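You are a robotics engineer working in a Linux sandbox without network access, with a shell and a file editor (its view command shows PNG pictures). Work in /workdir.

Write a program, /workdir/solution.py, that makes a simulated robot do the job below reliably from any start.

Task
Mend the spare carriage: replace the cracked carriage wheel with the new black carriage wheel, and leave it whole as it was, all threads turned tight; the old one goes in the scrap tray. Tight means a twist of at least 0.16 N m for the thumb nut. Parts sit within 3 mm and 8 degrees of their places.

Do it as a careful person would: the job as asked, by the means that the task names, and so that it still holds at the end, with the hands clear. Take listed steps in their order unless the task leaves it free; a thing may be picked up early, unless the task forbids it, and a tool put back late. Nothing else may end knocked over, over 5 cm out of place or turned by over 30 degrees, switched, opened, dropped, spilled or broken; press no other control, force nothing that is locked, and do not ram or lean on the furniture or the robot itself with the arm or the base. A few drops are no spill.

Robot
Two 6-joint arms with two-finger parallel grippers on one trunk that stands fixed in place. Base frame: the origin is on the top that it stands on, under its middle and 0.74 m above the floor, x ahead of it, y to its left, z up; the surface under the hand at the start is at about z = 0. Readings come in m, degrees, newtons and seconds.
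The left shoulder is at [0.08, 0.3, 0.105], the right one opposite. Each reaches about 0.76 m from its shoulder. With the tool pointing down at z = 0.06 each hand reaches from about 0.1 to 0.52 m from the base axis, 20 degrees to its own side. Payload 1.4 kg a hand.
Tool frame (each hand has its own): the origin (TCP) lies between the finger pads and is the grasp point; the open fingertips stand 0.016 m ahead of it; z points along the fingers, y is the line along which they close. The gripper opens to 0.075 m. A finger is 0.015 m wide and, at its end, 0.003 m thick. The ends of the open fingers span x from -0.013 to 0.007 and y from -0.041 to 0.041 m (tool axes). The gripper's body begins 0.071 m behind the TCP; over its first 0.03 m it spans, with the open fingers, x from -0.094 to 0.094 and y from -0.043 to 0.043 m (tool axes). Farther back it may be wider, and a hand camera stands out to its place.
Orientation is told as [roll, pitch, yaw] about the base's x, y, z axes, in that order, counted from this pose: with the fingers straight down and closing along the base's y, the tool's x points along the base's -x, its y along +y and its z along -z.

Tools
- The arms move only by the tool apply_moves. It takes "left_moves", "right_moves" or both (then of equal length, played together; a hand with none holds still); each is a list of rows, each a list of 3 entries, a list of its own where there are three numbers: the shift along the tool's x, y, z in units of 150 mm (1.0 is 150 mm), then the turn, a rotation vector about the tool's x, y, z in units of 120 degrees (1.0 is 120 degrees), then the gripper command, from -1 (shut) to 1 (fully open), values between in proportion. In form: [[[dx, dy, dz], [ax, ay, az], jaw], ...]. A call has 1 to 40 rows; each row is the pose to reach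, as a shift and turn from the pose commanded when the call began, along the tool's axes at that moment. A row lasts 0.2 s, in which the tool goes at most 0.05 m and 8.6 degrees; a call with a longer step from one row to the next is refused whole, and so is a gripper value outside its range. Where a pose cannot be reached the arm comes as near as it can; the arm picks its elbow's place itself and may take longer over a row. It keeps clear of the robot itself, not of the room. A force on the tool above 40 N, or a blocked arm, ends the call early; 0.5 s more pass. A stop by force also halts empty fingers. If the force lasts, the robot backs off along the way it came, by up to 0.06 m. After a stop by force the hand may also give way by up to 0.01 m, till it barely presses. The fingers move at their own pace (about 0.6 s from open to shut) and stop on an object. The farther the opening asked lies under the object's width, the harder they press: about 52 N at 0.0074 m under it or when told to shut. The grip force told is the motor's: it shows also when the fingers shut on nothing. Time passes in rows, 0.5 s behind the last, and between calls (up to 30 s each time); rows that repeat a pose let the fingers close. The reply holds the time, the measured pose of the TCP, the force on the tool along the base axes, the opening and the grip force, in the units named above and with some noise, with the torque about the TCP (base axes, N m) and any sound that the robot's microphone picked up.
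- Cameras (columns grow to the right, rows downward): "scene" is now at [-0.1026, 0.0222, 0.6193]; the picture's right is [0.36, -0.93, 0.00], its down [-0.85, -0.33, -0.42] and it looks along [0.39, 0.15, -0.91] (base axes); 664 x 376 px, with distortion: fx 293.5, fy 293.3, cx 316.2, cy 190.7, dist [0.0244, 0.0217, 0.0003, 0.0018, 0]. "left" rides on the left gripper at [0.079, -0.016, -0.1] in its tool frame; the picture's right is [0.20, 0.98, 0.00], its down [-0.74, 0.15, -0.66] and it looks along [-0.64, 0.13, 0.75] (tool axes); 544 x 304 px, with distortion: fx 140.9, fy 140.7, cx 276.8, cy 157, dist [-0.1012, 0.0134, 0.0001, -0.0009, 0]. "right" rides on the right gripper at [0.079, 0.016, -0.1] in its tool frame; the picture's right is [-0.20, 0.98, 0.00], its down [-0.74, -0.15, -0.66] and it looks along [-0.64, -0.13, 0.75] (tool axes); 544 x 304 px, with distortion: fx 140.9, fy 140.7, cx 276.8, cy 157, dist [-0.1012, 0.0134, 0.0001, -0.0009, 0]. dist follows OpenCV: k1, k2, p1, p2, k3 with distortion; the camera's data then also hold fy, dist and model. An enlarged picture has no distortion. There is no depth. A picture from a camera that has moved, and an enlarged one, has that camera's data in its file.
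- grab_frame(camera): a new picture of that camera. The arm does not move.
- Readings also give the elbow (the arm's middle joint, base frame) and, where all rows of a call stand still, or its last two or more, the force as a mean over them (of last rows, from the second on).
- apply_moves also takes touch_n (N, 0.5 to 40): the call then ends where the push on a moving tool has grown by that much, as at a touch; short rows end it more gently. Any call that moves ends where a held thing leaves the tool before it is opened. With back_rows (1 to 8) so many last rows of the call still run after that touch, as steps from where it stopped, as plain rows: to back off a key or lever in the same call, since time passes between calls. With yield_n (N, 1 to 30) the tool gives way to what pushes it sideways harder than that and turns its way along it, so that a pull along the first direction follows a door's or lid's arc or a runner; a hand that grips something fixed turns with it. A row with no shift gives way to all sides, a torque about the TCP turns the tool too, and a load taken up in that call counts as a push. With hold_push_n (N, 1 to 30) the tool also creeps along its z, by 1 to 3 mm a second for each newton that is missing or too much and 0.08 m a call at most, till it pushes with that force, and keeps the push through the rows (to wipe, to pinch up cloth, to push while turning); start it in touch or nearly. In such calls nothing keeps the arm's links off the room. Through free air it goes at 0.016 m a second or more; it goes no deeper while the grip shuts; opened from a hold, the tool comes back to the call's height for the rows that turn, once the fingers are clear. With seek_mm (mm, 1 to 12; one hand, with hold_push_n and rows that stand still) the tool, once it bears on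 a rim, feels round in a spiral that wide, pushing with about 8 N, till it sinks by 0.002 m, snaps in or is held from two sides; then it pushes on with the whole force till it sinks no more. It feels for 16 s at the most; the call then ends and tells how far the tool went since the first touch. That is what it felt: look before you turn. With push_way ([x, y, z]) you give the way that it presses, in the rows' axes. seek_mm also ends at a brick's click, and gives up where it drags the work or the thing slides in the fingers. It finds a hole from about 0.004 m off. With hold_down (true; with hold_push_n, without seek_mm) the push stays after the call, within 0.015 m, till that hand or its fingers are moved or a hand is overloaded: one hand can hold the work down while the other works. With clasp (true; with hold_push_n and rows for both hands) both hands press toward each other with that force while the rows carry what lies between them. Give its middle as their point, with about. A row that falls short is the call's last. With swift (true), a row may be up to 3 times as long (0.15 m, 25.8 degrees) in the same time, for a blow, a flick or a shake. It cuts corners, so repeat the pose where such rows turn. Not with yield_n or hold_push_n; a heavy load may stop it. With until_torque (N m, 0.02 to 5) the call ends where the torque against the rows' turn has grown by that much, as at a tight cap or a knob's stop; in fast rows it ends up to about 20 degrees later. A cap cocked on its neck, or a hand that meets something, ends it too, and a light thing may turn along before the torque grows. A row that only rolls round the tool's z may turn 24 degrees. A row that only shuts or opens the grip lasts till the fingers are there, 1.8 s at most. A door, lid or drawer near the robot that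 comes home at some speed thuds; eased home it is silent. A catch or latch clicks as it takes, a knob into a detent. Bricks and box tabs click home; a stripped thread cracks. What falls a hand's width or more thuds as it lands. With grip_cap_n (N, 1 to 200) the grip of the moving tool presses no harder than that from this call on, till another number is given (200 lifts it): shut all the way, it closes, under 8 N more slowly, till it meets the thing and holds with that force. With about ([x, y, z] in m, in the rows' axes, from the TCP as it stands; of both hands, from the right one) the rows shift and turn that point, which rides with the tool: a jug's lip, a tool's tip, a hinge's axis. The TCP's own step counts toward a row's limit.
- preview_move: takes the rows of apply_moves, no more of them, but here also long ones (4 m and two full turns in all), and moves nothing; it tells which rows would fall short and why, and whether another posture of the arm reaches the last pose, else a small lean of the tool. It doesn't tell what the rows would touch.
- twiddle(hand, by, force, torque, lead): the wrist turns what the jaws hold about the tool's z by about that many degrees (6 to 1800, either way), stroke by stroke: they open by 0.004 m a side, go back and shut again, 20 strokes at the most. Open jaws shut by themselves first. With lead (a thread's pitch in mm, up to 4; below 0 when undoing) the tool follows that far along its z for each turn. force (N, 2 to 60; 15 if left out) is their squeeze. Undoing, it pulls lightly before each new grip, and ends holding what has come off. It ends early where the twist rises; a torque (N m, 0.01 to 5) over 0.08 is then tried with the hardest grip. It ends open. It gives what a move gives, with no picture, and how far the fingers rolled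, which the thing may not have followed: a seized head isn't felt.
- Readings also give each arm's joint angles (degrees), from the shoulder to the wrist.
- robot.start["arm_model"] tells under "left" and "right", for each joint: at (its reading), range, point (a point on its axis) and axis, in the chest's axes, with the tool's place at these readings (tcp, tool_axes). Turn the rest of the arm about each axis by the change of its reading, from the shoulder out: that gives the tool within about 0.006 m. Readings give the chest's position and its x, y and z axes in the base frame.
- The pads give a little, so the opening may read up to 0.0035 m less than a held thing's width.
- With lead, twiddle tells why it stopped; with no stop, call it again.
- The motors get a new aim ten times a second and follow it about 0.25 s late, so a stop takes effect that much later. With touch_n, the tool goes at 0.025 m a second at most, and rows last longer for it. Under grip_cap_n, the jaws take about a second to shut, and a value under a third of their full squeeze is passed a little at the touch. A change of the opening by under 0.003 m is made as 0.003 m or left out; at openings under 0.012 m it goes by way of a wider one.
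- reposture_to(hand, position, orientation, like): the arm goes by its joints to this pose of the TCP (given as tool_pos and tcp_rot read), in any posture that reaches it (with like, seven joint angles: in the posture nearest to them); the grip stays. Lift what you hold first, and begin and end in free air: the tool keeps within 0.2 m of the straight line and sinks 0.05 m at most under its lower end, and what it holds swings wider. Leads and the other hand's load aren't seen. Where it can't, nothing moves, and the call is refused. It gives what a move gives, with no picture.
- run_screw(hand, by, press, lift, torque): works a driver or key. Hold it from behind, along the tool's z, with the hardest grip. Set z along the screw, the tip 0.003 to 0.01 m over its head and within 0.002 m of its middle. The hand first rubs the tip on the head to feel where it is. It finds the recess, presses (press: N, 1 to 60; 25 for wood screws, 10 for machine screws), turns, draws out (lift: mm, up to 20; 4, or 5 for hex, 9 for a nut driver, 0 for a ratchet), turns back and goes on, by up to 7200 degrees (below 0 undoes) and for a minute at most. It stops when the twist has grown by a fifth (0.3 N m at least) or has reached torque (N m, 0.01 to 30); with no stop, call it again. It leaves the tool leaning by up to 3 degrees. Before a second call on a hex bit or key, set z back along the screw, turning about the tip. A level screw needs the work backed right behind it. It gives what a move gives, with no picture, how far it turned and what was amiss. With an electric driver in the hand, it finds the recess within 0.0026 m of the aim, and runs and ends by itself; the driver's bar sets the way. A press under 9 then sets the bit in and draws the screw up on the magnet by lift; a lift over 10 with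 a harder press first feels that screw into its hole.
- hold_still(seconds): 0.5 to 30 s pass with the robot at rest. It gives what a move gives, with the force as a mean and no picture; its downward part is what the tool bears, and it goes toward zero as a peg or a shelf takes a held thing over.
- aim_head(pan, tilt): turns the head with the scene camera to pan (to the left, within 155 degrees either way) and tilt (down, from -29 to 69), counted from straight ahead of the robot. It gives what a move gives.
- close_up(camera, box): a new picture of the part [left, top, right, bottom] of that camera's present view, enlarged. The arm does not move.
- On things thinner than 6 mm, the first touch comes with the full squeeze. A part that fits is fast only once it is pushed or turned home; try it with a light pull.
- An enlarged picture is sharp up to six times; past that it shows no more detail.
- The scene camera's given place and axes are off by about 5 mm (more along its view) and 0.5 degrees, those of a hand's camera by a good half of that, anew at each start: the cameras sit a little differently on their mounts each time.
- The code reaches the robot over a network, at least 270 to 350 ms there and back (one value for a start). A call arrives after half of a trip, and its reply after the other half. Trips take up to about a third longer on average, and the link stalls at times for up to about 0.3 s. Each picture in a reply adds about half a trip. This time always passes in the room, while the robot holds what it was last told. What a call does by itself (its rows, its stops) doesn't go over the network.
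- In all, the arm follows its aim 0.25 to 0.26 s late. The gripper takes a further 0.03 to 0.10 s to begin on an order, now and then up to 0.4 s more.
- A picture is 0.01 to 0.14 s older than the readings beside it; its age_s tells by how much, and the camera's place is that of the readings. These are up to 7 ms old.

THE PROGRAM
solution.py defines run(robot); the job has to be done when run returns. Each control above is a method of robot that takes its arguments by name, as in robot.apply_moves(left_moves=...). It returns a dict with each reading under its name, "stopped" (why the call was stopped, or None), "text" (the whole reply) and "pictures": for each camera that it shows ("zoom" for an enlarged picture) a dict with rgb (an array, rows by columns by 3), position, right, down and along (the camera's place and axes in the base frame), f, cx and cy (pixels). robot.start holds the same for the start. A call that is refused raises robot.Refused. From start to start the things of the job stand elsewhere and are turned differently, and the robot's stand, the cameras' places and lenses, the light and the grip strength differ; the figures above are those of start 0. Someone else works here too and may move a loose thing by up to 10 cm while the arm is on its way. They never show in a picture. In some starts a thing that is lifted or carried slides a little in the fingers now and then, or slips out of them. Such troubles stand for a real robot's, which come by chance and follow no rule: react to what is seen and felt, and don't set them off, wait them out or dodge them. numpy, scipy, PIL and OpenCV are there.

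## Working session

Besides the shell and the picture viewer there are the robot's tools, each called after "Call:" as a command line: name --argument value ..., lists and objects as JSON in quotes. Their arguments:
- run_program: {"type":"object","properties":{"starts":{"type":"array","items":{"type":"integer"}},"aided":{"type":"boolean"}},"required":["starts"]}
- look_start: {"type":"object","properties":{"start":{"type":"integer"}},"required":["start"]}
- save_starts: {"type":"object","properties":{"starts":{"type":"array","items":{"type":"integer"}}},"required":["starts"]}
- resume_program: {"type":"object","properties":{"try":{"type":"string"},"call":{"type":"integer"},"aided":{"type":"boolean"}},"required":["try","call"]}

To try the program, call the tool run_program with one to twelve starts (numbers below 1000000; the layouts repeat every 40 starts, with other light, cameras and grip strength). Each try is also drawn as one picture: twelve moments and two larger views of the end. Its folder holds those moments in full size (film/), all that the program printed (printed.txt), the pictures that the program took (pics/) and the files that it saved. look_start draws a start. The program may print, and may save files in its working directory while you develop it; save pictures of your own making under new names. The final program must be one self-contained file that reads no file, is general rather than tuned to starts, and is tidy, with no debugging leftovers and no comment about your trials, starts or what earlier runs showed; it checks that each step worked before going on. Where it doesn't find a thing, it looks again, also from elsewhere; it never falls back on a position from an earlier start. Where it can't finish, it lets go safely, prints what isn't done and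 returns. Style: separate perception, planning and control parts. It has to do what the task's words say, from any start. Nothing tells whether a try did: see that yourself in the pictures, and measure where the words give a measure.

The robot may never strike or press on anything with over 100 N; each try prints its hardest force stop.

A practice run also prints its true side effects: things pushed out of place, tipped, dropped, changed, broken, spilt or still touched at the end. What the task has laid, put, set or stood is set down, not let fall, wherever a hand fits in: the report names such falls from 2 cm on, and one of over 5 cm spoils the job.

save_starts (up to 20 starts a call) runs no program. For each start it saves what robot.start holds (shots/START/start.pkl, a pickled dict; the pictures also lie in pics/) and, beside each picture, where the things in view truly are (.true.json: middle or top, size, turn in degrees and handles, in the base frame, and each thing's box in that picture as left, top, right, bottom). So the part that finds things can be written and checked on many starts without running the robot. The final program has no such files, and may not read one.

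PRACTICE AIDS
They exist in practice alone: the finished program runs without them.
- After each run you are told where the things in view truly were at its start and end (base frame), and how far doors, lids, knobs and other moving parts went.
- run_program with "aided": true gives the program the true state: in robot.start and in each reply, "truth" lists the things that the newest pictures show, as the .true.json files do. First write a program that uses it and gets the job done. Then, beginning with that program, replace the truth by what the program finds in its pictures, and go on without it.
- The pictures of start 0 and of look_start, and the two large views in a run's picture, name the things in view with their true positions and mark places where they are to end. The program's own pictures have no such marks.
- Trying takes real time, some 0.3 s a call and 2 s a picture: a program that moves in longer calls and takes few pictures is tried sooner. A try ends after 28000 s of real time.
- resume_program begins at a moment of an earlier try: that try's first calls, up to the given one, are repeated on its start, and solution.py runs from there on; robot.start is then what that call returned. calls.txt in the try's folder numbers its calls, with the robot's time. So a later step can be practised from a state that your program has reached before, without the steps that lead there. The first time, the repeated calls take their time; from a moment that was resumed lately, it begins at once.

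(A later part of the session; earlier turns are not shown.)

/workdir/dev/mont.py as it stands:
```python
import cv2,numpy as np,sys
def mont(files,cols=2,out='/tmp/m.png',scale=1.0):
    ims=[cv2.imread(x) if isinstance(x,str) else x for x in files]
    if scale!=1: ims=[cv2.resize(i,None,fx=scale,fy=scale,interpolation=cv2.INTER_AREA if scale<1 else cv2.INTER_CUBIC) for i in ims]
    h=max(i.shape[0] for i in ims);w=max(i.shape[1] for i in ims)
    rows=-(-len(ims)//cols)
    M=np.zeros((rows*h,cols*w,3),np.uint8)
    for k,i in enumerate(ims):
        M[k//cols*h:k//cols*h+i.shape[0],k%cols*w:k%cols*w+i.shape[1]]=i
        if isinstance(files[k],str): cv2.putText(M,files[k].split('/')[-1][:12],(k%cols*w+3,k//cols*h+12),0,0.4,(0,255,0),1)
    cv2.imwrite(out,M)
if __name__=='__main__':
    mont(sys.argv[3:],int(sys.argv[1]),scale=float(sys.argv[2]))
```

```bash
cd /workdir/runs/012_start3 && wc log.txt && cut -c1-190 log.txt | head -150
```

```text
  486  7862 41488 log.txt
   0    0.0  > survey 
   5    2.4    examine carriage [363. -75.   0.] 0.99 408 [361.8 -68.5 0.0 h-0 t0.0]
   6    2.4    examine scrap tray [390. 189.   0.] 0.96 96 [395.9 187.8 0.0 h65 t0.0]
   7    2.4    examine new wheel [ 411. -315.    0.] 0.94 81 [412.4 -320.1 0.0 h-0 t0.0]
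  11   10.9    > rest left
  11   10.9      > travel left [260.1 300.1 150.0 h-180 t0.0] 0.075
  13   15.9    > rest right
  13   15.9      > travel right [260.1 -299.9 150.0 h180 t0.0] 0.075
  21   26.3  carriage [361.8 -68.5 0.0 h-0 t0.0] cracked [-40.   0.] tray [395.9 187.8 0.0 h65 t0.0] wheel [412.4 -320.1 0.0 h-0 t0.0]
  21   26.3  > remove  thumb nut(carriage 0.0)
  21   26.3    > rest left
  21   26.3    > unscrew right thumb nut(carriage 0.0) S0/-19..101
  21   26.3      > close_in right thumb nut(carriage 0.0) [0.0 0.0 19.0 h180 t0.0] -18.52
  21   26.3        > travel right [321.8 -68.5 128.0 h161 t0.0] 0.047
  23   31.8        fit carriage 0.98 333 d [-1.8 -9.2 -1.2] [-1.9  1.4  2.7] sd [0.2 0.1 0.2] [0.2 0.3 0.1]
  23   31.8        > travel right [321.8 -68.5 98.0 h161 t0.0] 0.047
  25   34.7        fit carriage 0.95 295 d [ 1.4 -2.  -0. ] [-0.3  0.1 -0.6] sd [0.2 0.1 0.2] [0.2 0.3 0.1]
  27   36.4        fit carriage 0.94 286 d [-0.7  1.  -0.2] [-0.1  0.  -0. ] sd [0.2 0.1 0.2] [0.2 0.3 0.1]
  28   41.4        settled [-1.2 -0.9 -1.9] [-0.1  0.3  0. ] sag [ 0.   0.  -0.2  0.1  0.   0. ]
  29   41.4        fit carriage 0.94 241 d [-0.3  0.8  0.5] [0.  0.1 0.1] sd [0.2 0.1 0.2] [0.2 0.3 0.1]
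  30   46.0        settled [-0.9 -1.3 -0.3] [-0.1  0.2 -0.1] sag [ 0.1  0.  -0.3  0.   0.   0. ]
  31   46.0        fit carriage 0.94 235 d [-0.1 -0.4 -0. ] [-0.   0.  -0.1] sd [0.2 0.1 0.2] [0.2 0.3 0.2]
  32   50.6        settled [-0.4 -0.9 -0.4] [-0.   0.1  0. ] sag [ 0.1  0.1 -0.4  0.1  0.   0.1]
  33   55.5      turned True tool [320.8 -68.8 73.6 h-79 t0.3] F [5.4, 4.1, 3.2] T -0.09 o 27.0
  34   62.4      settled [-1.7  0.8 -2.1] [-0.4  0.6  0.3] sag [-0.  -0.1 -0.3 -0.1  0.   0.1]
  35   67.2      turned True tool [321.2 -70.0 72.0 h-80 t0.7] F [3.1, 2.9, 0.2] T -0.07 o 28.7
  36   74.3      settled [-1.1 -0.5 -3.2] [-0.3  0.4  0.2] sag [-0.  -0.2 -0.4 -0.   0.   0.1]
  37   79.1      turned True tool [320.8 -68.6 71.3 h-79 t0.1] F [2.7, 4.9, -0.2] T -0.09 o 28.3
  38   86.0      settled [ 0.9  0.3 -0.9] [-0.   0.1  0.1] sag [-0.  -0.3 -0.3 -0.   0.   0.2]
  39   86.0      fit carriage 0.96 233 d [ 0.2 -0.  -0. ] [-0.   0.1  0.1] sd [0.2 0.1 0.2] [0.2 0.4 0.1]
  40   86.0      fit thumbnut 0.87 54 d [ 0. -0. -0.] [-0.2  0.1 -0. ] sd [0.2 0.2 0.3] [0.8 0.8 0. ]
  40   86.0      lift 1.245 believed 1.25
  41   91.9      turned True tool [320.3 -67.3 74.4 h-79 t0.4] F [3.9, 4.4, 2.4] T -0.09 o 26.9
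  42   98.8      settled [-0.9 -0.8  0.8] [-0.   0.   0.2] sag [-0.  -0.3 -0.3 -0.1  0.   0.2]
  43  103.7      turned True tool [320.2 -68.7 76.1 h-79 t0.2] F [3.7, 3.9, 2.5] T -0.08 o 28.7
  44  110.6      settled [ 0.   0.1 -1. ] [-0.   0.   0.1] sag [-0.  -0.3 -0.4 -0.   0.   0.2]
  45  115.5      turned True tool [320.4 -68.6 74.7 h-79 t0.2] F [3.8, 3.9, 2.1] T -0.06 o 28.3
  46  122.4      settled [ 0.8  0.8 -0.2] [ 0.1 -0.1 -0. ] sag [-0.  -0.3 -0.3  0.   0.1  0.2]
  47  122.4      fit carriage 0.96 235 d [ 0.1 -0.3  0.1] [0.1 0.1 0.3] sd [0.2 0.1 0.2] [0.2 0.3 0.2]
  48  122.4      fit thumbnut 0.94 58 d [-0.1 -0.1  0.3] [0.3 0.  0. ] sd [0.2 0.2 0.3] [0.8 0.8 0. ]
  48  122.4      lift 2.839 believed 2.495
  49  128.4      turned True tool [320.3 -67.9 76.0 h-79 t0.2] F [5.6, 5.8, 2.2] T -0.1 o 26.9
  50  135.2      settled [ 0.8 -0.3  0.2] [ 0.  0. -0.] sag [ 0.  -0.4 -0.3  0.   0.1  0.3]
  51  140.1      turned True tool [320.2 -67.7 77.2 h-79 t0.2] F [3.5, 3.6, 0.6] T -0.14 o 28.6
  52  147.0      settled [ 0.   0.  -0.1] [-0.1 -0.1 -0. ] sag [ 0.  -0.4 -0.3  0.   0.   0.2]
  53  151.8      turned True tool [320.1 -68.0 77.2 h-79 t0.4] F [2.6, 2.8, 1.7] T -0.11 o 28.3
  54  158.8      settled [-0.5  0.4 -0.3] [-0.   0.   0.1] sag [-0.  -0.4 -0.3  0.   0.   0.2]
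  55  158.8      fit carriage 0.94 232 d [-0.2 -0.3  0.1] [-0.  0.  0.] sd [0.2 0.1 0.2] [0.2 0.4 0.2]
  56  158.8      fit thumbnut 0.84 52 d [-0.   0.  -0.4] [-0.1  0.2 -0. ] sd [0.2 0.2 0.3] [0.8 0.8 0. ]
  56  158.8      lift 3.712 believed 4.089
  57  164.8      turned True tool [320.1 -68.3 77.5 h-79 t0.1] F [2.9, 2.4, 1.1] T -0.11 o 27.0
  58  171.7      settled [-0.6  0.6 -0.1] [ 0.1  0.  -0.2] sag [-0.1 -0.4 -0.3  0.   0.1  0.1]
  59  176.5      turned True tool [320.9 -69.1 77.9 h-79 t0.1] F [4.2, 2.9, 3.1] T -0.09 o 28.7
  60  183.4      settled [ 0.9 -0.   1.9] [ 0.2 -0.2 -0. ] sag [-0.  -0.3 -0.2 -0.   0.1  0.2]
  61  188.2      turned True tool [320.7 -69.2 80.1 h-79 t0.5] F [2.3, 2.8, 2.8] T -0.12 o 28.3
  62  195.1      settled [-1.1 -1.6  0.9] [-0.1  0.1  0.1] sag [-0.  -0.2 -0.3 -0.1  0.   0.2]
  63  195.1      fit carriage 0.94 253 d [0.1 0.3 0.1] [-0.1 -0.1  0.4] sd [0.2 0.1 0.2] [0.2 0.3 0.2]
  64  195.1      fit thumbnut 0.89 55 d [ 0.1 -0.2  0.1] [ 0.2 -0.6  0. ] sd [0.2 0.2 0.3] [0.8 0.8 0. ]
  64  195.1      lift 5.098 believed 4.962
  65  200.9      turned True tool [320.5 -68.8 79.6 h-79 t0.2] F [3.9, 4.6, 2.1] T -0.05 o 27.0
  66  208.0      settled [-0.4  0.8 -1.3] [-0.1  0.2  0.1] sag [-0.1 -0.3 -0.3 -0.1  0.1  0.2]
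  67  212.8      turned True tool [320.6 -68.7 78.2 h-79 t0.2] F [3.2, 4.5, 1.3] T -0.09 o 28.7
  68  219.7      settled [0.6 1.4 1. ] [ 0.1 -0.1 -0.1] sag [-0.1 -0.3 -0.2 -0.1  0.1  0.2]
  69  224.7      turned True tool [320.7 -68.7 80.7 h-79 t0.3] F [4.2, 4.5, 2.5] T -0.1 o 28.2
  70  231.6      settled [-1.5 -0.2 -1.9] [-0.   0.1  0. ] sag [-0.1 -0.3 -0.4  0.   0.1  0.1]
  71  231.6      fit carriage 0.95 242 d [-0.1  0.7  0.1] [-0.1  0.   0.2] sd [0.2 0.1 0.2] [0.2 0.3 0.2]
  72  231.6      fit thumbnut 0.92 57 d [-0.1 -0.2  0. ] [ 0.4 -0.7  0. ] sd [0.2 0.2 0.3] [0.8 0.7 0. ]
  72  231.6      lift 6.378 believed 6.348
  73  237.5      turned True tool [320.5 -69.2 78.4 h-79 t0.3] F [4.6, 5.5, 0.9] T -0.09 o 27.0
  74  244.3      settled [-0.2 -0.7 -1.2] [-0.3  0.2  0. ] sag [-0.1 -0.4 -0.4 -0.   0.1  0.2]
  75  249.2      turned True tool [320.4 -68.8 79.4 h-80 t0.4] F [1.6, 2.3, 0.7] T -0.08 o 28.6
  76  256.1      settled [-0.9  0.2 -0.3] [-0.  0.  0.] sag [-0.1 -0.3 -0.4 -0.   0.1  0.1]
  77  260.9      turned True tool [320.6 -69.9 80.8 h-79 t0.2] F [3.6, 3.3, 2.1] T -0.06 o 28.3
  78  267.8      settled [2.1 0.7 1.3] [ 0.3 -0.4 -0.2] sag [-0.1 -0.3 -0.3  0.   0.1  0.1]
  79  267.8      fit carriage 0.95 248 d [ 0.3 -0.5 -0.1] [-0.  -0.1  0.2] sd [0.2 0.1 0.2] [0.2 0.3 0.1]
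  80  267.8      fit thumbnut 0.84 52 d [ 0.1 -0.   0.5] [ 0.1  0.8 -0. ] sd [0.2 0.2 0.3] [0.8 0.8 0. ]
  80  267.8      lift 7.808 believed 7.3
  81  273.8      turned True tool [320.8 -67.2 81.9 h-79 t0.4] F [2.5, 3.1, 3.2] T -0.03 o 26.8
  82  280.7      settled [-0.2 -0.5 -1. ] [-0.2  0.2 -0.1] sag [-0.1 -0.4 -0.3  0.   0.1  0.1]
  83  285.5      turned True tool [320.4 -65.7 79.7 h-85 t1.3] F [2.5, 5.1, 1.2] T -0.89 o 27.6
  84  292.4      settled [1.9 0.3 1.7] [ 0.2 -0.2  0.2] sag [-0.  -0.4 -0.1 -0.   0.1  0.2]
  85  292.4      fit carriage 0.96 251 d [ 0.2 -0.1  0.2] [-0.1 -0.   0.3] sd [0.2 0.1 0.2] [0.2 0.3 0.1]
  86  292.4      fit thumbnut 0.82 51 d [-0.1 -0.1  0.3] [ 0.4 -0.7 -0. ] sd [0.2 0.2 0.3] [0.7 0.7 0. ]
  86  292.4      lift 7.588 believed 7.3
  86  292.4      > rise right 0.024
  87  295.4    > rest left
  87  295.4    > take right thumb nut(carriage 7.3) T(cost 0.5 lean 0 end [210.0 -70.0 0.0 h57 t0.0])
  87  295.4      > close_in right thumb nut(carriage 7.3) [0.0 0.0 19.0 h180 t0.0] 41.48
  87  295.4        > travel right [321.8 -68.5 103.3 h-139 t0.0] 0.047
  89  299.3        fit carriage 0.97 341 d [-2.   0.6  0.7] [-0.1  0.5  0.6] sd [0.2 0.1 0.2] [0.2 0.3 0.1]
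  91  301.3        fit carriage 0.98 336 d [-0.9  0.5 -0.3] [0.3 0.3 0.4] sd [0.2 0.1 0.2] [0.2 0.3 0.1]
  92  306.3        settled [ 0.1 -0.4  2.3] [ 0.2 -0.3 -0.2] sag [-0.  -0.3 -0.1 -0.1  0.1  0.1]
  93  306.3        fit carriage 0.97 326 d [ 1.7 -0.1  0.6] [0.5 0.  0.1] sd [0.2 0.1 0.2] [0.2 0.3 0.1]
  94  310.9        settled [0.6 0.2 2.9] [ 0.3 -0.4 -0.2] sag [ 0.  -0.1 -0.1 -0.1  0.1  0.1]
  95  310.9        fit carriage 0.97 326 d [ 0.3 -0.4 -0. ] [ 0.3  0.  -0.1] sd [0.2 0.1 0.2] [0.2 0.3 0.1]
  96  315.6        settled [0.9 0.3 2.5] [ 0.3 -0.3 -0.1] sag [ 0.  -0.  -0.  -0.1  0.1  0. ]
  97  315.6        fit carriage 0.98 328 d [-0.3  0.3 -0. ] [0.1 0.  0.1] sd [0.2 0.1 0.2] [0.2 0.3 0.1]
  98  320.2        settled [-1.4  0.1  0.1] [-0.1  0.   0.1] sag [-0.   0.  -0.1 -0.1  0.1  0. ]
 100  321.6      fit thumbnut 0.79 33 d [-0.2  0.8  0. ] [-0.4 -0.3 -0. ] sd [0.4 0.2 0.5] [0.7 0.9 0. ]
 100  321.6      hold [-0.8 0.1 19.1 h-180 t0.5] part [-40.7 0.5 60.3 h41 t0.5] o 26.9 F [-0.8, -1.1, 0.3]
 100  321.6      > rise right 0.006 0.0015
 102  324.1      fit carriage 0.97 315 d [-0.6  0.3  0.2] [ 0.1 -0.1  0.2] sd [0.2 0.1 0.2] [0.2 0.3 0.1]
 103  324.1      fit thumbnut 0.83 34 d [-0.1  0.1  0.1] [-0.   0.1 -0. ] sd [0.4 0.2 0.5] [0.7 1.  0. ]
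 103  324.1      hold [-0.7 -0.0 19.0 h-180 t0.5] part [-40.5 -0.3 65.7 h41 t0.4] o 26.9 F [-2.0, -1.4, -3.1]
 105  327.5      fit thumbnut 0.90 37 d [-0.   0.   0.1] [ 0.1 -0.2  0. ] sd [0.4 0.2 0.5] [0.8 0.9 0. ]
 105  327.5      hold [-0.6 -0.0 18.9 h-180 t0.6] part [-39.8 -0.9 82.0 h41 t0.1] o 26.9 F [-4.3, -2.5, -2.8]
 105  327.5    > set_down right [210.0 -70.0 0.0 h57 t0.0] table
 105  327.5      > travel right [209.7 -70.5 63.9 h-123 t0.6]
 107  331.3      fit thumbnut 0.83 34 d [0. 0. 0.] [ 0.  -0.1  0. ] sd [0.4 0.2 0.5] [0.7 0.9 0. ]
 107  331.3      hold [-0.6 -0.1 18.9 h-180 t0.6] part [-152.3 -1.5 42.8 h58 t0.4] o 26.9 F [-0.4, 0.6, 1.5]
 109  337.2      settled [ 0.1 -0.8 -2.4] [-0.2  0.2 -0.2] sag [ 0.  -0.1 -0.2  0.   0.1  0. ]
 112  341.6      released [210.1 -69.3 0.5 h57 t0.1] tool [209.3 -69.9 17.4 h-123 t0.5] F [1.0, 0.3, 2.0] T -0.03 o 46.9
 112  341.6      > rise right 0.02
 114  343.2      fit thumbnut 0.82 51 d [ 0.1 -0.5  1.1] [0.3 0.4 0. ] sd [0.3 0.2 0.4] [0.9 1.  0. ]
 114  343.2      > rise right 0.025
 115  345.8  > remove  thumb nut(carriage 0.0)
 115  345.8    > rest left
 115  345.8    > unscrew right thumb nut(carriage 0.0) S15/-20..100
 115  345.8      > close_in right thumb nut(carriage 0.0) [-2.9 0.0 20.0 h180 t15.0] -20
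 115  345.8        > travel right [395.0 -15.5 99.0 h160 t15.0] 0.047
 117  350.8        fit carriage 0.96 278 d [2.  0.1 0.5] [ 0.1 -0.4 -0. ] sd [0.1 0.2 0.2] [0.2 0.2 0.1]
 119  352.8        fit carriage 0.95 275 d [-1.5  1.8 -0. ] [ 0.  -0.2  0.4] sd [0.1 0.2 0.2] [0.2 0.2 0.1]
 120  357.8        settled [-1.7 -1.5 -2.3] [-0.4  0.4  0.2] sag [ 0.  -0.1 -0.4  0.1  0.1  0.1]
 121  357.8        fit carriage 0.94 254 d [1.4 0.2 0.2] [ 0.2 -0.2  0.1] sd [0.1 0.2 0.2] [0.2 0.3 0.1]
 122  362.4        settled [1.3 1.5 3.4] [ 0.4 -0.3  0.1] sag [ 0.  -0.1 -0.2 -0.1  0.1  0.1]
 123  362.4        fit carriage 0.96 262 d [-0.2 -0.2  0.1] [ 0.1 -0.1  0. ] sd [0.1 0.2 0.2] [0.2 0.2 0.1]
 124  367.0        settled [-0.5 -0.   1.1] [ 0.1 -0.1  0. ] sag [ 0.   0.  -0.3 -0.   0.1  0.1]
 125  371.7      turned True tool [398.5 -18.4 74.4 h-81 t15.3] F [-7.3, -4.8, -1.1] T -0.11 o 27.0
 126  378.6      settled [-1.2 -0.8 -2.6] [-0.2  0.3  0.3] sag [ 0.   0.  -0.4  0.   0.2  0.2]
 127  383.2      turned True tool [399.6 -19.4 71.1 h-81 t14.7] F [-5.8, -3.1, -0.6] T -0.07 o 28.7
 128  390.1      settled [1.2 0.3 0. ] [ 0.1 -0.2  0. ] sag [ 0.   0.  -0.4  0.1  0.2  0.2]
 129  394.9      turned True tool [399.2 -18.2 73.8 h-81 t15.1] F [-6.8, -4.8, 0.5] T -0.1 o 28.3
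 130  401.8      settled [-1.1 -0.3  0.5] [-0.1  0.2 -0. ] sag [ 0.   0.  -0.4  0.   0.2  0.2]
 131  401.8      fit carriage 0.96 257 d [0.4 0.7 0.2] [ 0.3 -0.3 -0.2] sd [0.1 0.2 0.2] [0.2 0.3 0.1]
 132  401.8      fit thumbnut 0.85 53 d [0.  0.  0.9] [-0.1  0.1 -0. ] sd [0.3 0.2 0.2] [0.6 0.6 0. ]
 132  401.8      lift 2.117 believed 1.25
 133  407.8      turned True tool [399.6 -20.8 75.0 h-81 t14.6] F [-6.9, -4.8, -0.2] T -0.03 o 27.0
 134  414.6      settled [-0.5 -0.7  0.9] [-0.   0.2  0.1] sag [ 0.1  0.  -0.3 -0.1  0.2  0.3]
 135  419.6      turned True tool [399.8 -19.3 76.4 h-81 t15.1] F [-6.4, -3.9, 0.6] T -0.09 o 28.6
 136  426.6      settled [1.6 0.6 0.9] [ 0.3 -0.2  0. ] sag [ 0.1  0.  -0.2 -0.1  0.2  0.3]
 137  431.5      turned True tool [399.4 -18.9 76.6 h-81 t15.5] F [-5.2, -4.0, 0.5] T -0.1 o 28.3
 138  438.4      settled [-0.   0.1  0.6] [ 0.  -0.   0.1] sag [ 0.1  0.  -0.2 -0.1  0.2  0.4]
 139  438.4      fit carriage 0.95 262 d [ 0.2  0.7 -0.1] [ 0.1 -0.3 -0.3] sd [0.1 0.2 0.2] [0.2 0.2 0.1]
 140  438.4      fit thumbnut 0.84 52 d [ 0.1  0.  -0. ] [-0.3  0.3  0. ] sd [0.3 0.2 0.2] [0.7 0.6 0. ]
 140  438.4      lift 3.359 believed 3.367
 141  444.1      turned True tool [399.1 -19.5 77.2 h-81 t15.3] F [-5.6, -3.3, -0.6] T -0.11 o 27.0
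 142  451.1      settled [-0.4 -1.  -0.3] [-0.1  0.1  0.1] sag [ 0.1  0.  -0.3 -0.1  0.2  0.4]
 143  455.9      turned True tool [399.3 -19.9 76.4 h-81 t14.9] F [-7.5, -5.4, -0.4] T -0.11 o 28.7
 144  463.0      settled [ 0.2 -0.3  0.5] [-0.   0.  -0.3] sag [ 0.1  0.  -0.2 -0.2  0.2  0.3]
 145  468.2      turned True tool [399.5 -20.0 77.8 h-81 t15.1] F [-5.4, -3.4, 0.0] T -0.09 o 28.3
```

View /workdir/runs/012_start3/film.png

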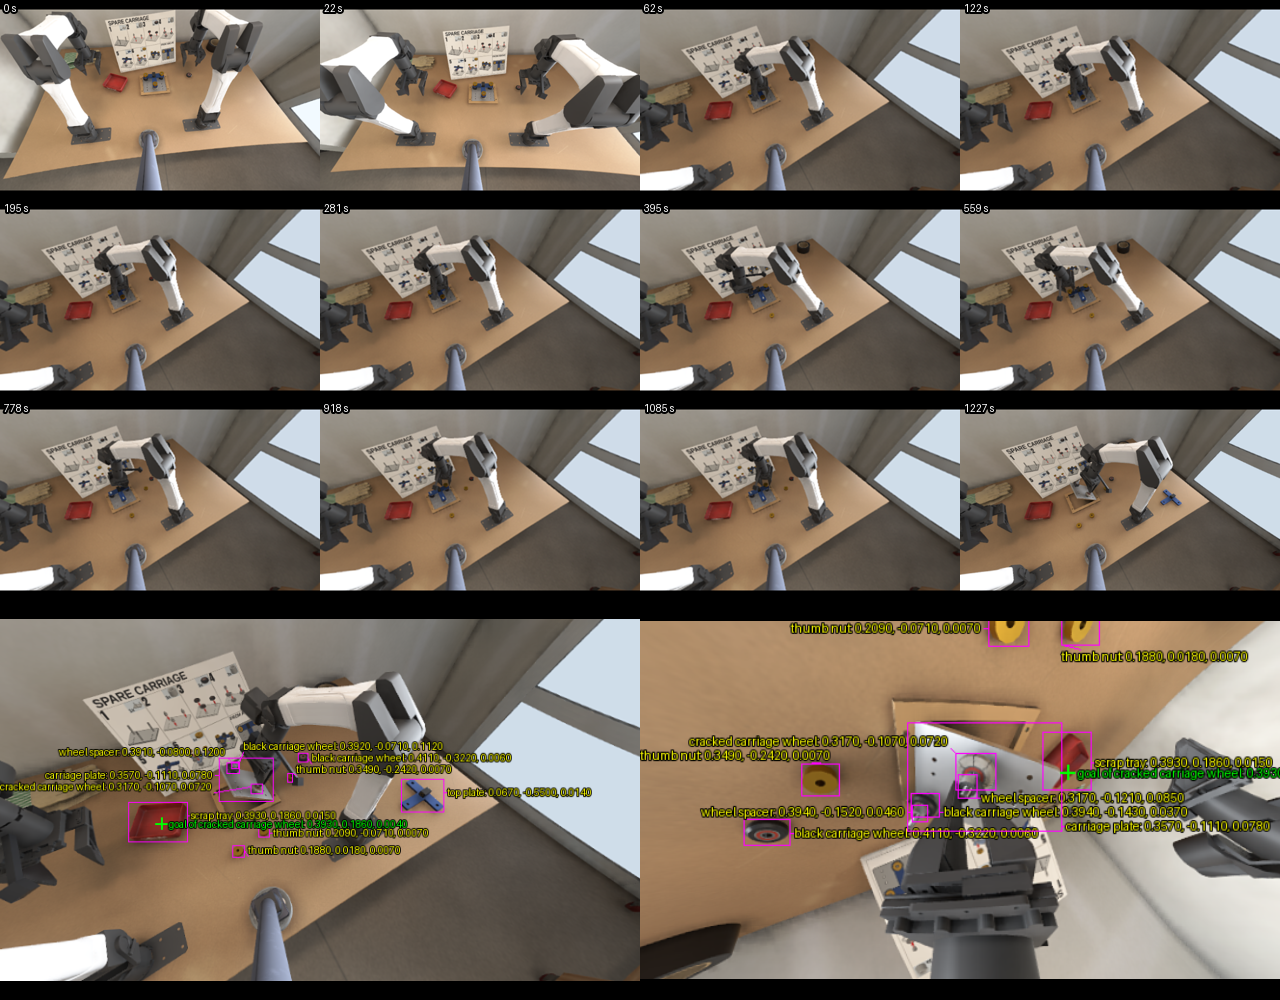

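```bash
cd /workdir/runs/012_start3 && cut -c1-170 log.txt | grep -v "fit carriage\|settled" | sed -n '95,400p' | awk '!(/turned/ && / T -0\.[01]/)' | cut -c1-150; ls
```

```text
 164  546.2      fit thumbnut 0.85 53 d [0.1 0.2 0.2] [-0.5  0.1 -0. ] sd [0.3 0.2 0.2] [0.6 0.5 0. ]
 164  546.2      lift 7.126 believed 6.94
 172  582.2      fit thumbnut 0.84 52 d [ 0.1 -0.1  1. ] [0.3 0.2 0. ] sd [0.3 0.2 0.2] [0.6 0.5 0. ]
 172  582.2      lift 8.348 believed 7.3
 172  582.2      > rise right 0.024
 173  585.2    > rest left
 173  585.2    > take right thumb nut(carriage 7.3) T(cost 1.1 lean 10 end [350.0 -240.0 0.0 h12 t0.0])
 173  585.2      > close_in right thumb nut(carriage 7.3) [-1.9 0.0 19.8 h180 t10.0] 85
 173  585.2        > travel right [397.6 -18.4 104.1 h-95 t10.0] 0.047
 184  607.8      fit thumbnut 0.98 45 d [ 0.2 -0.   0.9] [ 0.  -0.2  0. ] sd [0.5 0.2 0.5] [0.7 0.8 0. ]
 184  607.8      hold [-1.8 0.1 17.9 h180 t9.8] part [36.1 52.2 61.2 h85 t0.2] o 28.7 F [-2.0, -0.5, -0.5]
 184  607.8      > rise right 0.006 0.0015
 187  610.2      fit thumbnut 0.98 45 d [-0.1 -0.  -0. ] [-0.1  0.3 -0. ] sd [0.6 0.2 0.5] [0.7 0.8 0. ]
 187  610.2      hold [-1.8 0.1 17.9 h180 t10.0] part [36.1 52.1 61.4 h85 t0.4] o 28.7 F [-6.8, -6.1, -0.6]
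 190  614.9      released [398.2 -16.9 61.5 h85 t0.2] tool [397.6 -18.2 79.1 h-95 t9.8] F [0.1, 0.1, -0.2] T -0.06 o 46.7
 190  614.9  !! TROUBLE the thumb nut is still on its thread
 190  614.9  > recover right
 190  614.9    > rise right 0.0249
 191  616.8  > recover left
 191  616.8  > remove  thumb nut(carriage 6.1)
 191  616.8    > rest left
 191  616.8    > unscrew right thumb nut(carriage 6.1) S15/-20..100
 191  616.8      > close_in right thumb nut(carriage 6.1) [-2.9 0.0 20.0 h180 t15.0] -20
 191  616.8        > travel right [395.0 -15.5 103.1 h160 t15.0] 0.047
 208  672.9      fit thumbnut 0.85 53 d [-0.  -0.1  0.9] [ 0.6 -0.1 -0. ] sd [0.3 0.2 0.2] [0.6 0.5 0. ]
 208  672.9      lift 8.177 believed 7.3
 214  697.2      fit thumbnut 0.90 56 d [0.1 0.  0.9] [-0.2  0.2  0. ] sd [0.3 0.2 0.2] [0.6 0.5 0. ]
 214  697.2      lift 8.218 believed 7.3
 214  697.2      > rise right 0.024
 215  700.1    > rest left
 215  700.1    > take right thumb nut(carriage 7.3) T(cost 1.0 lean 5 end [350.0 -240.0 0.0 h12 t0.0])
 215  700.1      > close_in right thumb nut(carriage 7.3) [-0.9 0.0 19.5 h180 t5.0] 100
 215  700.1        > travel right [398.0 -17.4 103.8 h-80 t5.0] 0.047
 224  719.0      fit thumbnut 0.87 39 d [ 0.1 -0.2  0.1] [ 0.1 -0.6  0. ] sd [0.4 0.2 0.4] [0.7 0.7 0. ]
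 224  719.0      hold [0.3 0.2 18.4 h180 t4.4] part [36.2 52.1 60.4 h100 t0.6] o 28.6 F [0.7, 0.3, -0.7]
 224  719.0      > rise right 0.006 0.0015
 227  721.1      fit thumbnut 0.82 37 d [-0.1  0.   0.2] [ 0.2  0.4 -0. ] sd [0.5 0.2 0.5] [0.7 0.9 0. ]
 227  721.1      hold [0.4 0.3 18.2 h180 t4.8] part [35.7 52.0 64.1 h100 t0.6] o 28.6 F [-6.1, -5.7, -2.5]
 229  724.6      fit thumbnut 0.80 36 d [ 0.4 -0.  -0.4] [ 0.1 -0.5  0. ] sd [0.5 0.2 0.5] [0.7 0.8 0. ]
 229  724.6      hold [0.1 0.3 18.6 h180 t4.3] part [34.1 51.2 79.8 h100 t0.4] o 28.6 F [2.2, -0.2, -1.9]
 229  724.6    > set_down right [350.0 -240.0 0.0 h12 t0.0] table
 229  724.6      > travel right [350.1 -239.7 63.6 h-168 t4.3]
 231  730.4      fit thumbnut 0.80 36 d [ 0. -0. -0.] [-0.1 -0.1 -0. ] sd [0.4 0.2 0.4] [0.7 0.7 0. ]
 231  730.4      hold [0.1 0.3 18.7 h180 t4.2] part [-11.0 -173.5 44.4 h11 t0.5] o 28.6 F [3.9, 1.3, 0.1]
 236  740.8      released [350.8 -239.0 -2.5 h12 t0.2] tool [351.0 -239.1 16.2 h-168 t4.2] F [-0.9, 0.2, 1.0] T -0.08 o 46.5
 236  740.8      > rise right 0.02
 238  742.7      fit thumbnut 0.89 55 d [ 0.7 -0.4 -1.7] [-0.2 -0.4  0. ] sd [0.3 0.2 0.4] [0.9 0.8 0. ]
 238  742.7      > rise right 0.025
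 239  745.3  > remove  thumb nut(carriage 0.0)
 239  745.3    > rest left
 239  745.3    > unscrew right thumb nut(carriage 0.0) S10/-32..88
 239  745.3      > close_in right thumb nut(carriage 0.0) [-1.9 0.0 19.8 h180 t10.0] -32.03
 239  745.3        > travel right [396.2 -119.5 98.8 h148 t10.0] 0.047
 254  796.3      fit thumbnut 0.81 50 d [0.3 0.3 0.7] [-0.9  0.5 -0. ] sd [0.2 0.2 0.3] [0.6 0.7 0. ]
 254  796.3      lift 1.994 believed 1.25
 262  832.6      fit thumbnut 0.87 54 d [0.2 0.2 0. ] [-0.4  0.3 -0. ] sd [0.2 0.2 0.3] [0.7 0.7 0. ]
 262  832.6      lift 3.265 believed 3.244
 270  868.3      fit thumbnut 0.82 51 d [0.2 0.1 0.1] [-0.6  0.2 -0. ] sd [0.2 0.2 0.3] [0.7 0.6 0. ]
 270  868.3      lift 4.6 believed 4.515
 278  904.7      fit thumbnut 0.81 50 d [ 0.1  0.2 -0. ] [-0.4  0.4 -0. ] sd [0.2 0.2 0.2] [0.7 0.6 0. ]
 278  904.7      lift 5.823 believed 5.85
 286  940.9      fit thumbnut 0.87 54 d [0.3 0.3 0.1] [-0.7  0.1 -0. ] sd [0.3 0.2 0.3] [0.7 0.7 0. ]
 286  940.9      lift 7.16 believed 7.073
 294  977.2      fit thumbnut 0.81 50 d [0.2 0.2 1. ] [-0.8  0.5 -0. ] sd [0.2 0.2 0.3] [0.7 0.7 0. ]
 294  977.2      lift 8.339 believed 7.3
 294  977.2      > rise right 0.024
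 295  980.0    > rest left
 295  980.0    > take right thumb nut(carriage 7.3) T(cost 1.1 lean 10 end [190.0 20.0 0.0 h68 t0.0])
 295  980.0      > close_in right thumb nut(carriage 7.3) [-1.9 0.0 19.8 h180 t10.0] 57.97
 295  980.0        > travel right [396.8 -122.1 104.1 h-122 t10.0] 0.047
 304  999.3      fit thumbnut 0.93 40 d [ 0.4 -0.3  0.4] [ 0.1 -0.6 -0. ] sd [0.5 0.2 0.4] [0.7 0.7 0. ]
 304  999.3      hold [-2.2 0.1 20.5 h180 t9.5] part [36.5 -51.8 60.7 h58 t0.7] o 27.0 F [-1.1, -0.5, -0.1]
 304  999.3      > rise right 0.006 0.0015
 307 1001.7      fit thumbnut 0.91 39 d [ 0.1 -0.1 -0.2] [ 0.   0.2 -0. ] sd [0.5 0.2 0.4] [0.7 0.7 0. ]
 307 1001.7      hold [-2.4 0.3 20.7 h180 t9.7] part [36.5 -51.5 61.0 h58 t0.4] o 27.0 F [-6.5, -2.2, -9.0]
 310 1006.1      released [397.7 -119.1 60.0 h58 t0.2] tool [396.2 -121.5 80.9 h-123 t9.5] F [-2.9, -2.6, -0.7] T 0.07 o 47.1
 310 1006.1  !! TROUBLE the thumb nut is still on its thread
 310 1006.1  > recover right
 310 1006.1    > rise right 0.02315
 311 1008.0  > recover left
 311 1008.0  > remove  thumb nut(carriage 6.1)
 311 1008.0    > rest left
 311 1008.0    > unscrew right thumb nut(carriage 6.1) S10/-32..88
 311 1008.0      > close_in right thumb nut(carriage 6.1) [-1.9 0.0 19.8 h180 t10.0] -32.03
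 311 1008.0        > travel right [396.2 -119.5 102.8 h148 t10.0] 0.047
 326 1060.4      fit thumbnut 0.85 53 d [0.1 0.  1. ] [-0.3  0.1  0. ] sd [0.3 0.2 0.3] [0.7 0.7 0. ]
 326 1060.4      lift 8.314 believed 7.3
 332 1084.8      fit thumbnut 0.82 51 d [ 0.1 -0.   1.2] [-0.1 -0.   0. ] sd [0.3 0.2 0.3] [0.7 0.6 0. ]
 332 1084.8      lift 8.541 believed 7.3
 332 1084.8      > rise right 0.024
 333 1087.7    > rest left
 333 1087.7    > take right thumb nut(carriage 7.3) T(cost 1.1 lean 5 end [190.0 20.0 0.0 h68 t0.0])
 333 1087.7      > close_in right thumb nut(carriage 7.3) [-0.9 0.0 19.5 h180 t5.0] 87.97
 333 1087.7        > travel right [397.8 -121.4 103.8 h-92 t5.0] 0.047
 342 1106.0      fit thumbnut 0.87 39 d [-0.2 -0.3  0.9] [ 0.1 -0.6 -0. ] sd [0.5 0.2 0.5] [0.7 0.8 0. ]
 342 1106.0      hold [-0.5 0.2 19.1 h180 t4.5] part [36.3 -52.2 61.2 h88 t0.6] o 28.7 F [-0.4, 0.6, -0.9]
 342 1106.0      > rise right 0.006 0.0015
 345 1108.4      fit thumbnut 0.89 40 d [-0.2 -0.   0.2] [0.1 0.2 0. ] sd [0.4 0.2 0.4] [0.7 0.8 0. ]
 345 1108.4      hold [-0.4 0.3 18.9 h180 t4.7] part [35.1 -53.2 67.0 h88 t0.6] o 28.7 F [-1.2, -0.1, -2.7]
 347 1111.5      fit thumbnut 0.84 38 d [-0.1  0.   0.1] [0.1 0.3 0. ] sd [0.5 0.2 0.5] [0.7 0.9 0. ]
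 347 1111.5      hold [-0.4 0.3 18.8 h180 t5.1] part [34.5 -52.9 83.1 h88 t0.7] o 28.7 F [-0.6, -1.2, -2.6]
 347 1111.5    > set_down right [190.0 20.0 0.0 h68 t0.0] table
 347 1111.5      > travel right [189.6 19.7 63.8 h-112 t5.1]
 349 1116.5      fit thumbnut 0.89 40 d [ 0.5 -0.  -0.4] [-0.1 -0.8  0. ] sd [0.5 0.2 0.5] [0.8 0.9 0. ]
 349 1116.5      hold [-0.6 0.2 19.3 h180 t4.2] part [-172.0 87.9 42.9 h68 t0.7] o 28.7 F [0.9, 1.0, -0.4]
 354 1126.7      released [188.3 20.0 1.1 h68 t0.0] tool [187.5 19.1 18.9 h-112 t4.2] F [1.1, 0.0, 1.8] T 0.01 o 46.7
 354 1126.7      > rise right 0.02
 356 1128.4      fit thumbnut 0.87 54 d [ 0.6 -0.5  1.6] [-0.4 -0.4 -0. ] sd [0.4 0.2 0.4] [0.9 0.9 0. ]
 356 1128.4      > rise right 0.025
 357 1130.7  > remove  top plate(carriage 0.0)
 357 1130.7    > rest left
 357 1130.7    > take right top plate(carriage 0.0) T(cost 2.5 lean 15 end [70.0 -550.0 0.0 h-88 t0.0])
 357 1130.7      > close_in right top plate(carriage 0.0) [29.3 0.0 28.0 h180 t15.0] -0.006174
 357 1130.7        > travel right [391.1 -68.5 107.0 h180 t15.0] 0.037
 366 1148.3      fit topplate 0.97 104 d [ 0.7 -0.9 -0.2] [-0.1 -0.  -0.1] sd [0.2 0.1 0.4] [0.3 0.5 0.2]
 366 1148.3      hold [28.2 0.1 28.8 h-180 t15.0] part [0.7 -0.9 43.8 h-0 t0.1] o 19.5 F [-1.5, -0.3, 0.7]
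 366 1148.3      > rise right 0.006 0.0015
 369 1150.8      fit topplate 0.99 107 d [ 0.1 -0.1 -0.2] [-0.2 -0.1 -0.1] sd [0.2 0.1 0.4] [0.2 0.5 0.2]
 369 1150.8      hold [28.2 0.2 29.0 h-180 t14.8] part [0.3 -0.6 48.9 h-0 t0.2] o 19.5 F [0.0, -1.4, -2.7]
 371 1154.8      fit topplate 0.93 142 d [-0.1  0.   0.3] [-0.   0.2  0. ] sd [0.2 0.1 0.4] [0.2 0.5 0.2]
 371 1154.8      hold [28.1 0.2 28.8 h-180 t15.1] part [-2.5 -0.9 74.0 h-0 t1.1] o 19.5 F [-1.3, -0.1, -4.3]
 371 1154.8    > set_down right [70.0 -550.0 0.0 h-88 t0.0] table
 371 1154.8      > travel right [71.3 -578.1 73.8 h92 t15.1]
 373 1163.6      fit topplate 0.99 151 d [-0.7 -0.   0.4] [ 0.2 -0.5  0.1] sd [0.2 0.1 0.3] [0.2 0.4 0.1]
 373 1163.6      hold [29.1 0.3 28.1 h180 t14.6] part [-295.6 -479.4 41.5 h-88 t0.1] o 19.5 F [0.0, 0.9, 1.4]
 378 1174.0      released [69.7 -548.2 0.8 h-88 t0.7] tool [71.5 -579.0 28.8 h92 t14.7] F [-0.3, -0.3, 1.0] T 0.0 o 36.5
 378 1174.0      > rise right 0.02
 380 1175.6      fit topplate 1.00 156 d [ 1.2 -0.4  0.6] [-1.3 -0.3  0. ] sd [0.1 0.1 0.4] [0.2 0.4 0.1]
 380 1175.6      > rise right 0.025
 381 1178.0  > remove  spacer(carriage 0.0)
 381 1178.0    > rest left
 381 1178.0    > take right spacer(carriage 0.0) T(cost 0.7 lean 0 end [270.0 -230.0 0.0 h18 t0.0])
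 381 1178.0      > close_in right spacer(carriage 0.0) [0.0 0.0 18.5 h180 t0.0] 41.48
 381 1178.0        > travel right [321.8 -68.5 97.5 h-139 t0.0] 0.033
 392 1203.5      fit spacer 1.00 16 d [0.4 0.2 0.4] [0.1 0.1 0. ] sd [0.6 0.2 1.3] [0.9 2.7 0. ]
 392 1203.5      hold [-0.4 0.1 19.1 h-180 t0.2] part [-39.8 0.5 32.4 h41 t0.1] o 14.7 F [1.1, 1.9, 1.4]
 392 1203.5      > rise right 0.006 0.0015
 395 1205.7      fit spacer 1.00 15 d [-0.1  0.   0. ] [-0.   0.2  0. ] sd [0.6 0.2 1.2] [1.  2.8 0. ]
 396 1205.7      fit spacer 1.00 15 d [-0.1  0.  -0.1] [ 0.   0.7 -0. ] sd [0.8 0.2 2.1] [1.9 6.9 0. ]
 396 1205.7  !! TROUBLE the spacer is not held properly
 396 1205.7  > recover right
 396 1205.7  > recover left
 396 1205.7  > remove  spacer(hand 0.0)
 396 1205.7    > set_down right [270.0 -230.0 0.0 h18 t0.0] table
 396 1205.7      > travel right [269.6 -230.0 64.1 h-162 t0.2]
 398 1210.6      fit spacer 0.49 21 d [-0.6 -0.7  3.1] [ 0.4 -0.8  0. ] sd [0.9 0.2 1.3] [0.9 1.3 0. ]
 399 1210.6      fit spacer 0.50 22 d [-0.9 -0.7  2.8] [0.8 3.1 0. ] sd [1.  0.3 1.2] [1.5 1.3 0. ]
 399 1210.6  !! TROUBLE the spacer is not held properly
 399 1210.6  > recover right
 399 1210.6  > recover left
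 399 1210.6  > remove  spacer(hand 0.0)
 399 1210.6    > set_down right [270.0 -230.0 0.0 h18 t0.0] table
 399 1210.6      > travel right [269.6 -230.0 64.1 h-162 t0.2]
 401 1214.5      fit spacer 0.47 20 d [ 0.2 -0.5  0.1] [ 0.2 -0.7 -0. ] sd [0.7 0.3 1. ] [0.9 1.2 0. ]
 402 1214.5      fit spacer 0.45 22 d [ 0.8  3.7 -9.2] [-1.1  2.4 -0. ] sd [0.9 0.2 1.8] [1.3 5.  0. ]
 402 1214.5  !! TROUBLE the spacer is not held properly
 402 1214.5  > recover right
 402 1214.5  > recover left
 402 1214.5  > remove  spacer(hand 0.0)
 402 1214.5    > set_down right [270.0 -230.0 0.0 h18 t0.0] table
 402 1214.5      > travel right [269.6 -230.0 64.1 h-162 t0.2]
 404 1218.3      fit spacer 0.51 21 d [-0.6 -0.6  0.9] [ 0.3 -0.7 -0. ] sd [1.  0.2 1.3] [0.9 1.3 0. ]
 405 1218.3      fit spacer 0.47 19 d [-1.  -0.5  1.7] [ 0.5 -1.2  0. ] sd [0.9 0.3 1.3] [1.6 1.4 0. ]
 405 1218.3  !! TROUBLE the spacer is not held properly
 405 1218.3  > recover right
 405 1218.3  > recover left
 405 1218.3  > remove  spacer(hand 0.0)
 405 1218.3    > set_down right [270.0 -230.0 0.0 h18 t0.0] table
 405 1218.3      > travel right [269.6 -230.0 64.1 h-162 t0.2]
 407 1222.2      fit spacer 0.49 23 d [ 2.5  1.1 -4. ] [-0.3  0.7  0. ] sd [0.5 0.2 0.9] [0.9 1.4 0. ]
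 408 1222.2      fit spacer 0.39 17 d [-0.2 -0.5  0.1] [0.4 2.  0. ] sd [1.  0.3 1.3] [1.6 1.4 0. ]
 408 1222.2  !! TROUBLE the spacer is not held properly
 408 1222.2  > recover right
 408 1222.2  > recover left
 408 1222.2  > remove  spacer(hand 0.0)
 408 1222.2    > set_down right [270.0 -230.0 0.0 h18 t0.0] table
 408 1222.2      > travel right [269.6 -230.0 64.1 h-162 t0.2]
 410 1226.0      fit spacer 0.41 19 d [ 2.7  2.  -4.3] [-0.5 -1.2  0. ] sd [0.7 0.3 1.1] [0.9 1.6 0. ]
 411 1226.0      fit spacer 0.51 22 d [-0.7 -0.4  0. ] [0.6 3.9 0. ] sd [1.  0.3 1.1] [1.5 1.3 0. ]
 411 1226.0  !! TROUBLE the spacer is not held properly
 411 1226.0  > recover right
 411 1226.0  > recover left
 411 1226.0  END cpu 17.709
calls.txt
f0005_scene.jpg
f0006_scene.jpg
f0007_scene.jpg
f0366_topplate.jpg
f0369_topplate.jpg
f0371_topplate.jpg
f0373_topplate.jpg
f0380_topplate.jpg
f0392_spacer.jpg
f0395_spacer.jpg
f0396_spacer.jpg
f0398_spacer.jpg
f0399_spacer.jpg
f0401_spacer.jpg
f0402_spacer.jpg
f0404_spacer.jpg
f0405_spacer.jpg
f0407_spacer.jpg
f0408_spacer.jpg
f0410_spacer.jpg
f0411_spacer.jpg
film
film.png
log.txt
pics
printed.txt
room0011.png
room0021.png
solution.py
survey.pkl
```

```bash
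cd /workdir/runs/012_start3 && python3 ../../dev/mont.py 3 1 f0366_topplate.jpg f0371_topplate.jpg f0380_topplate.jpg f0392_spacer.jpg f0395_spacer.jpg f0398_spacer.jpg room0021.png f0005_scene.jpg f0007_scene.jpg
```

```text
(no output)
```

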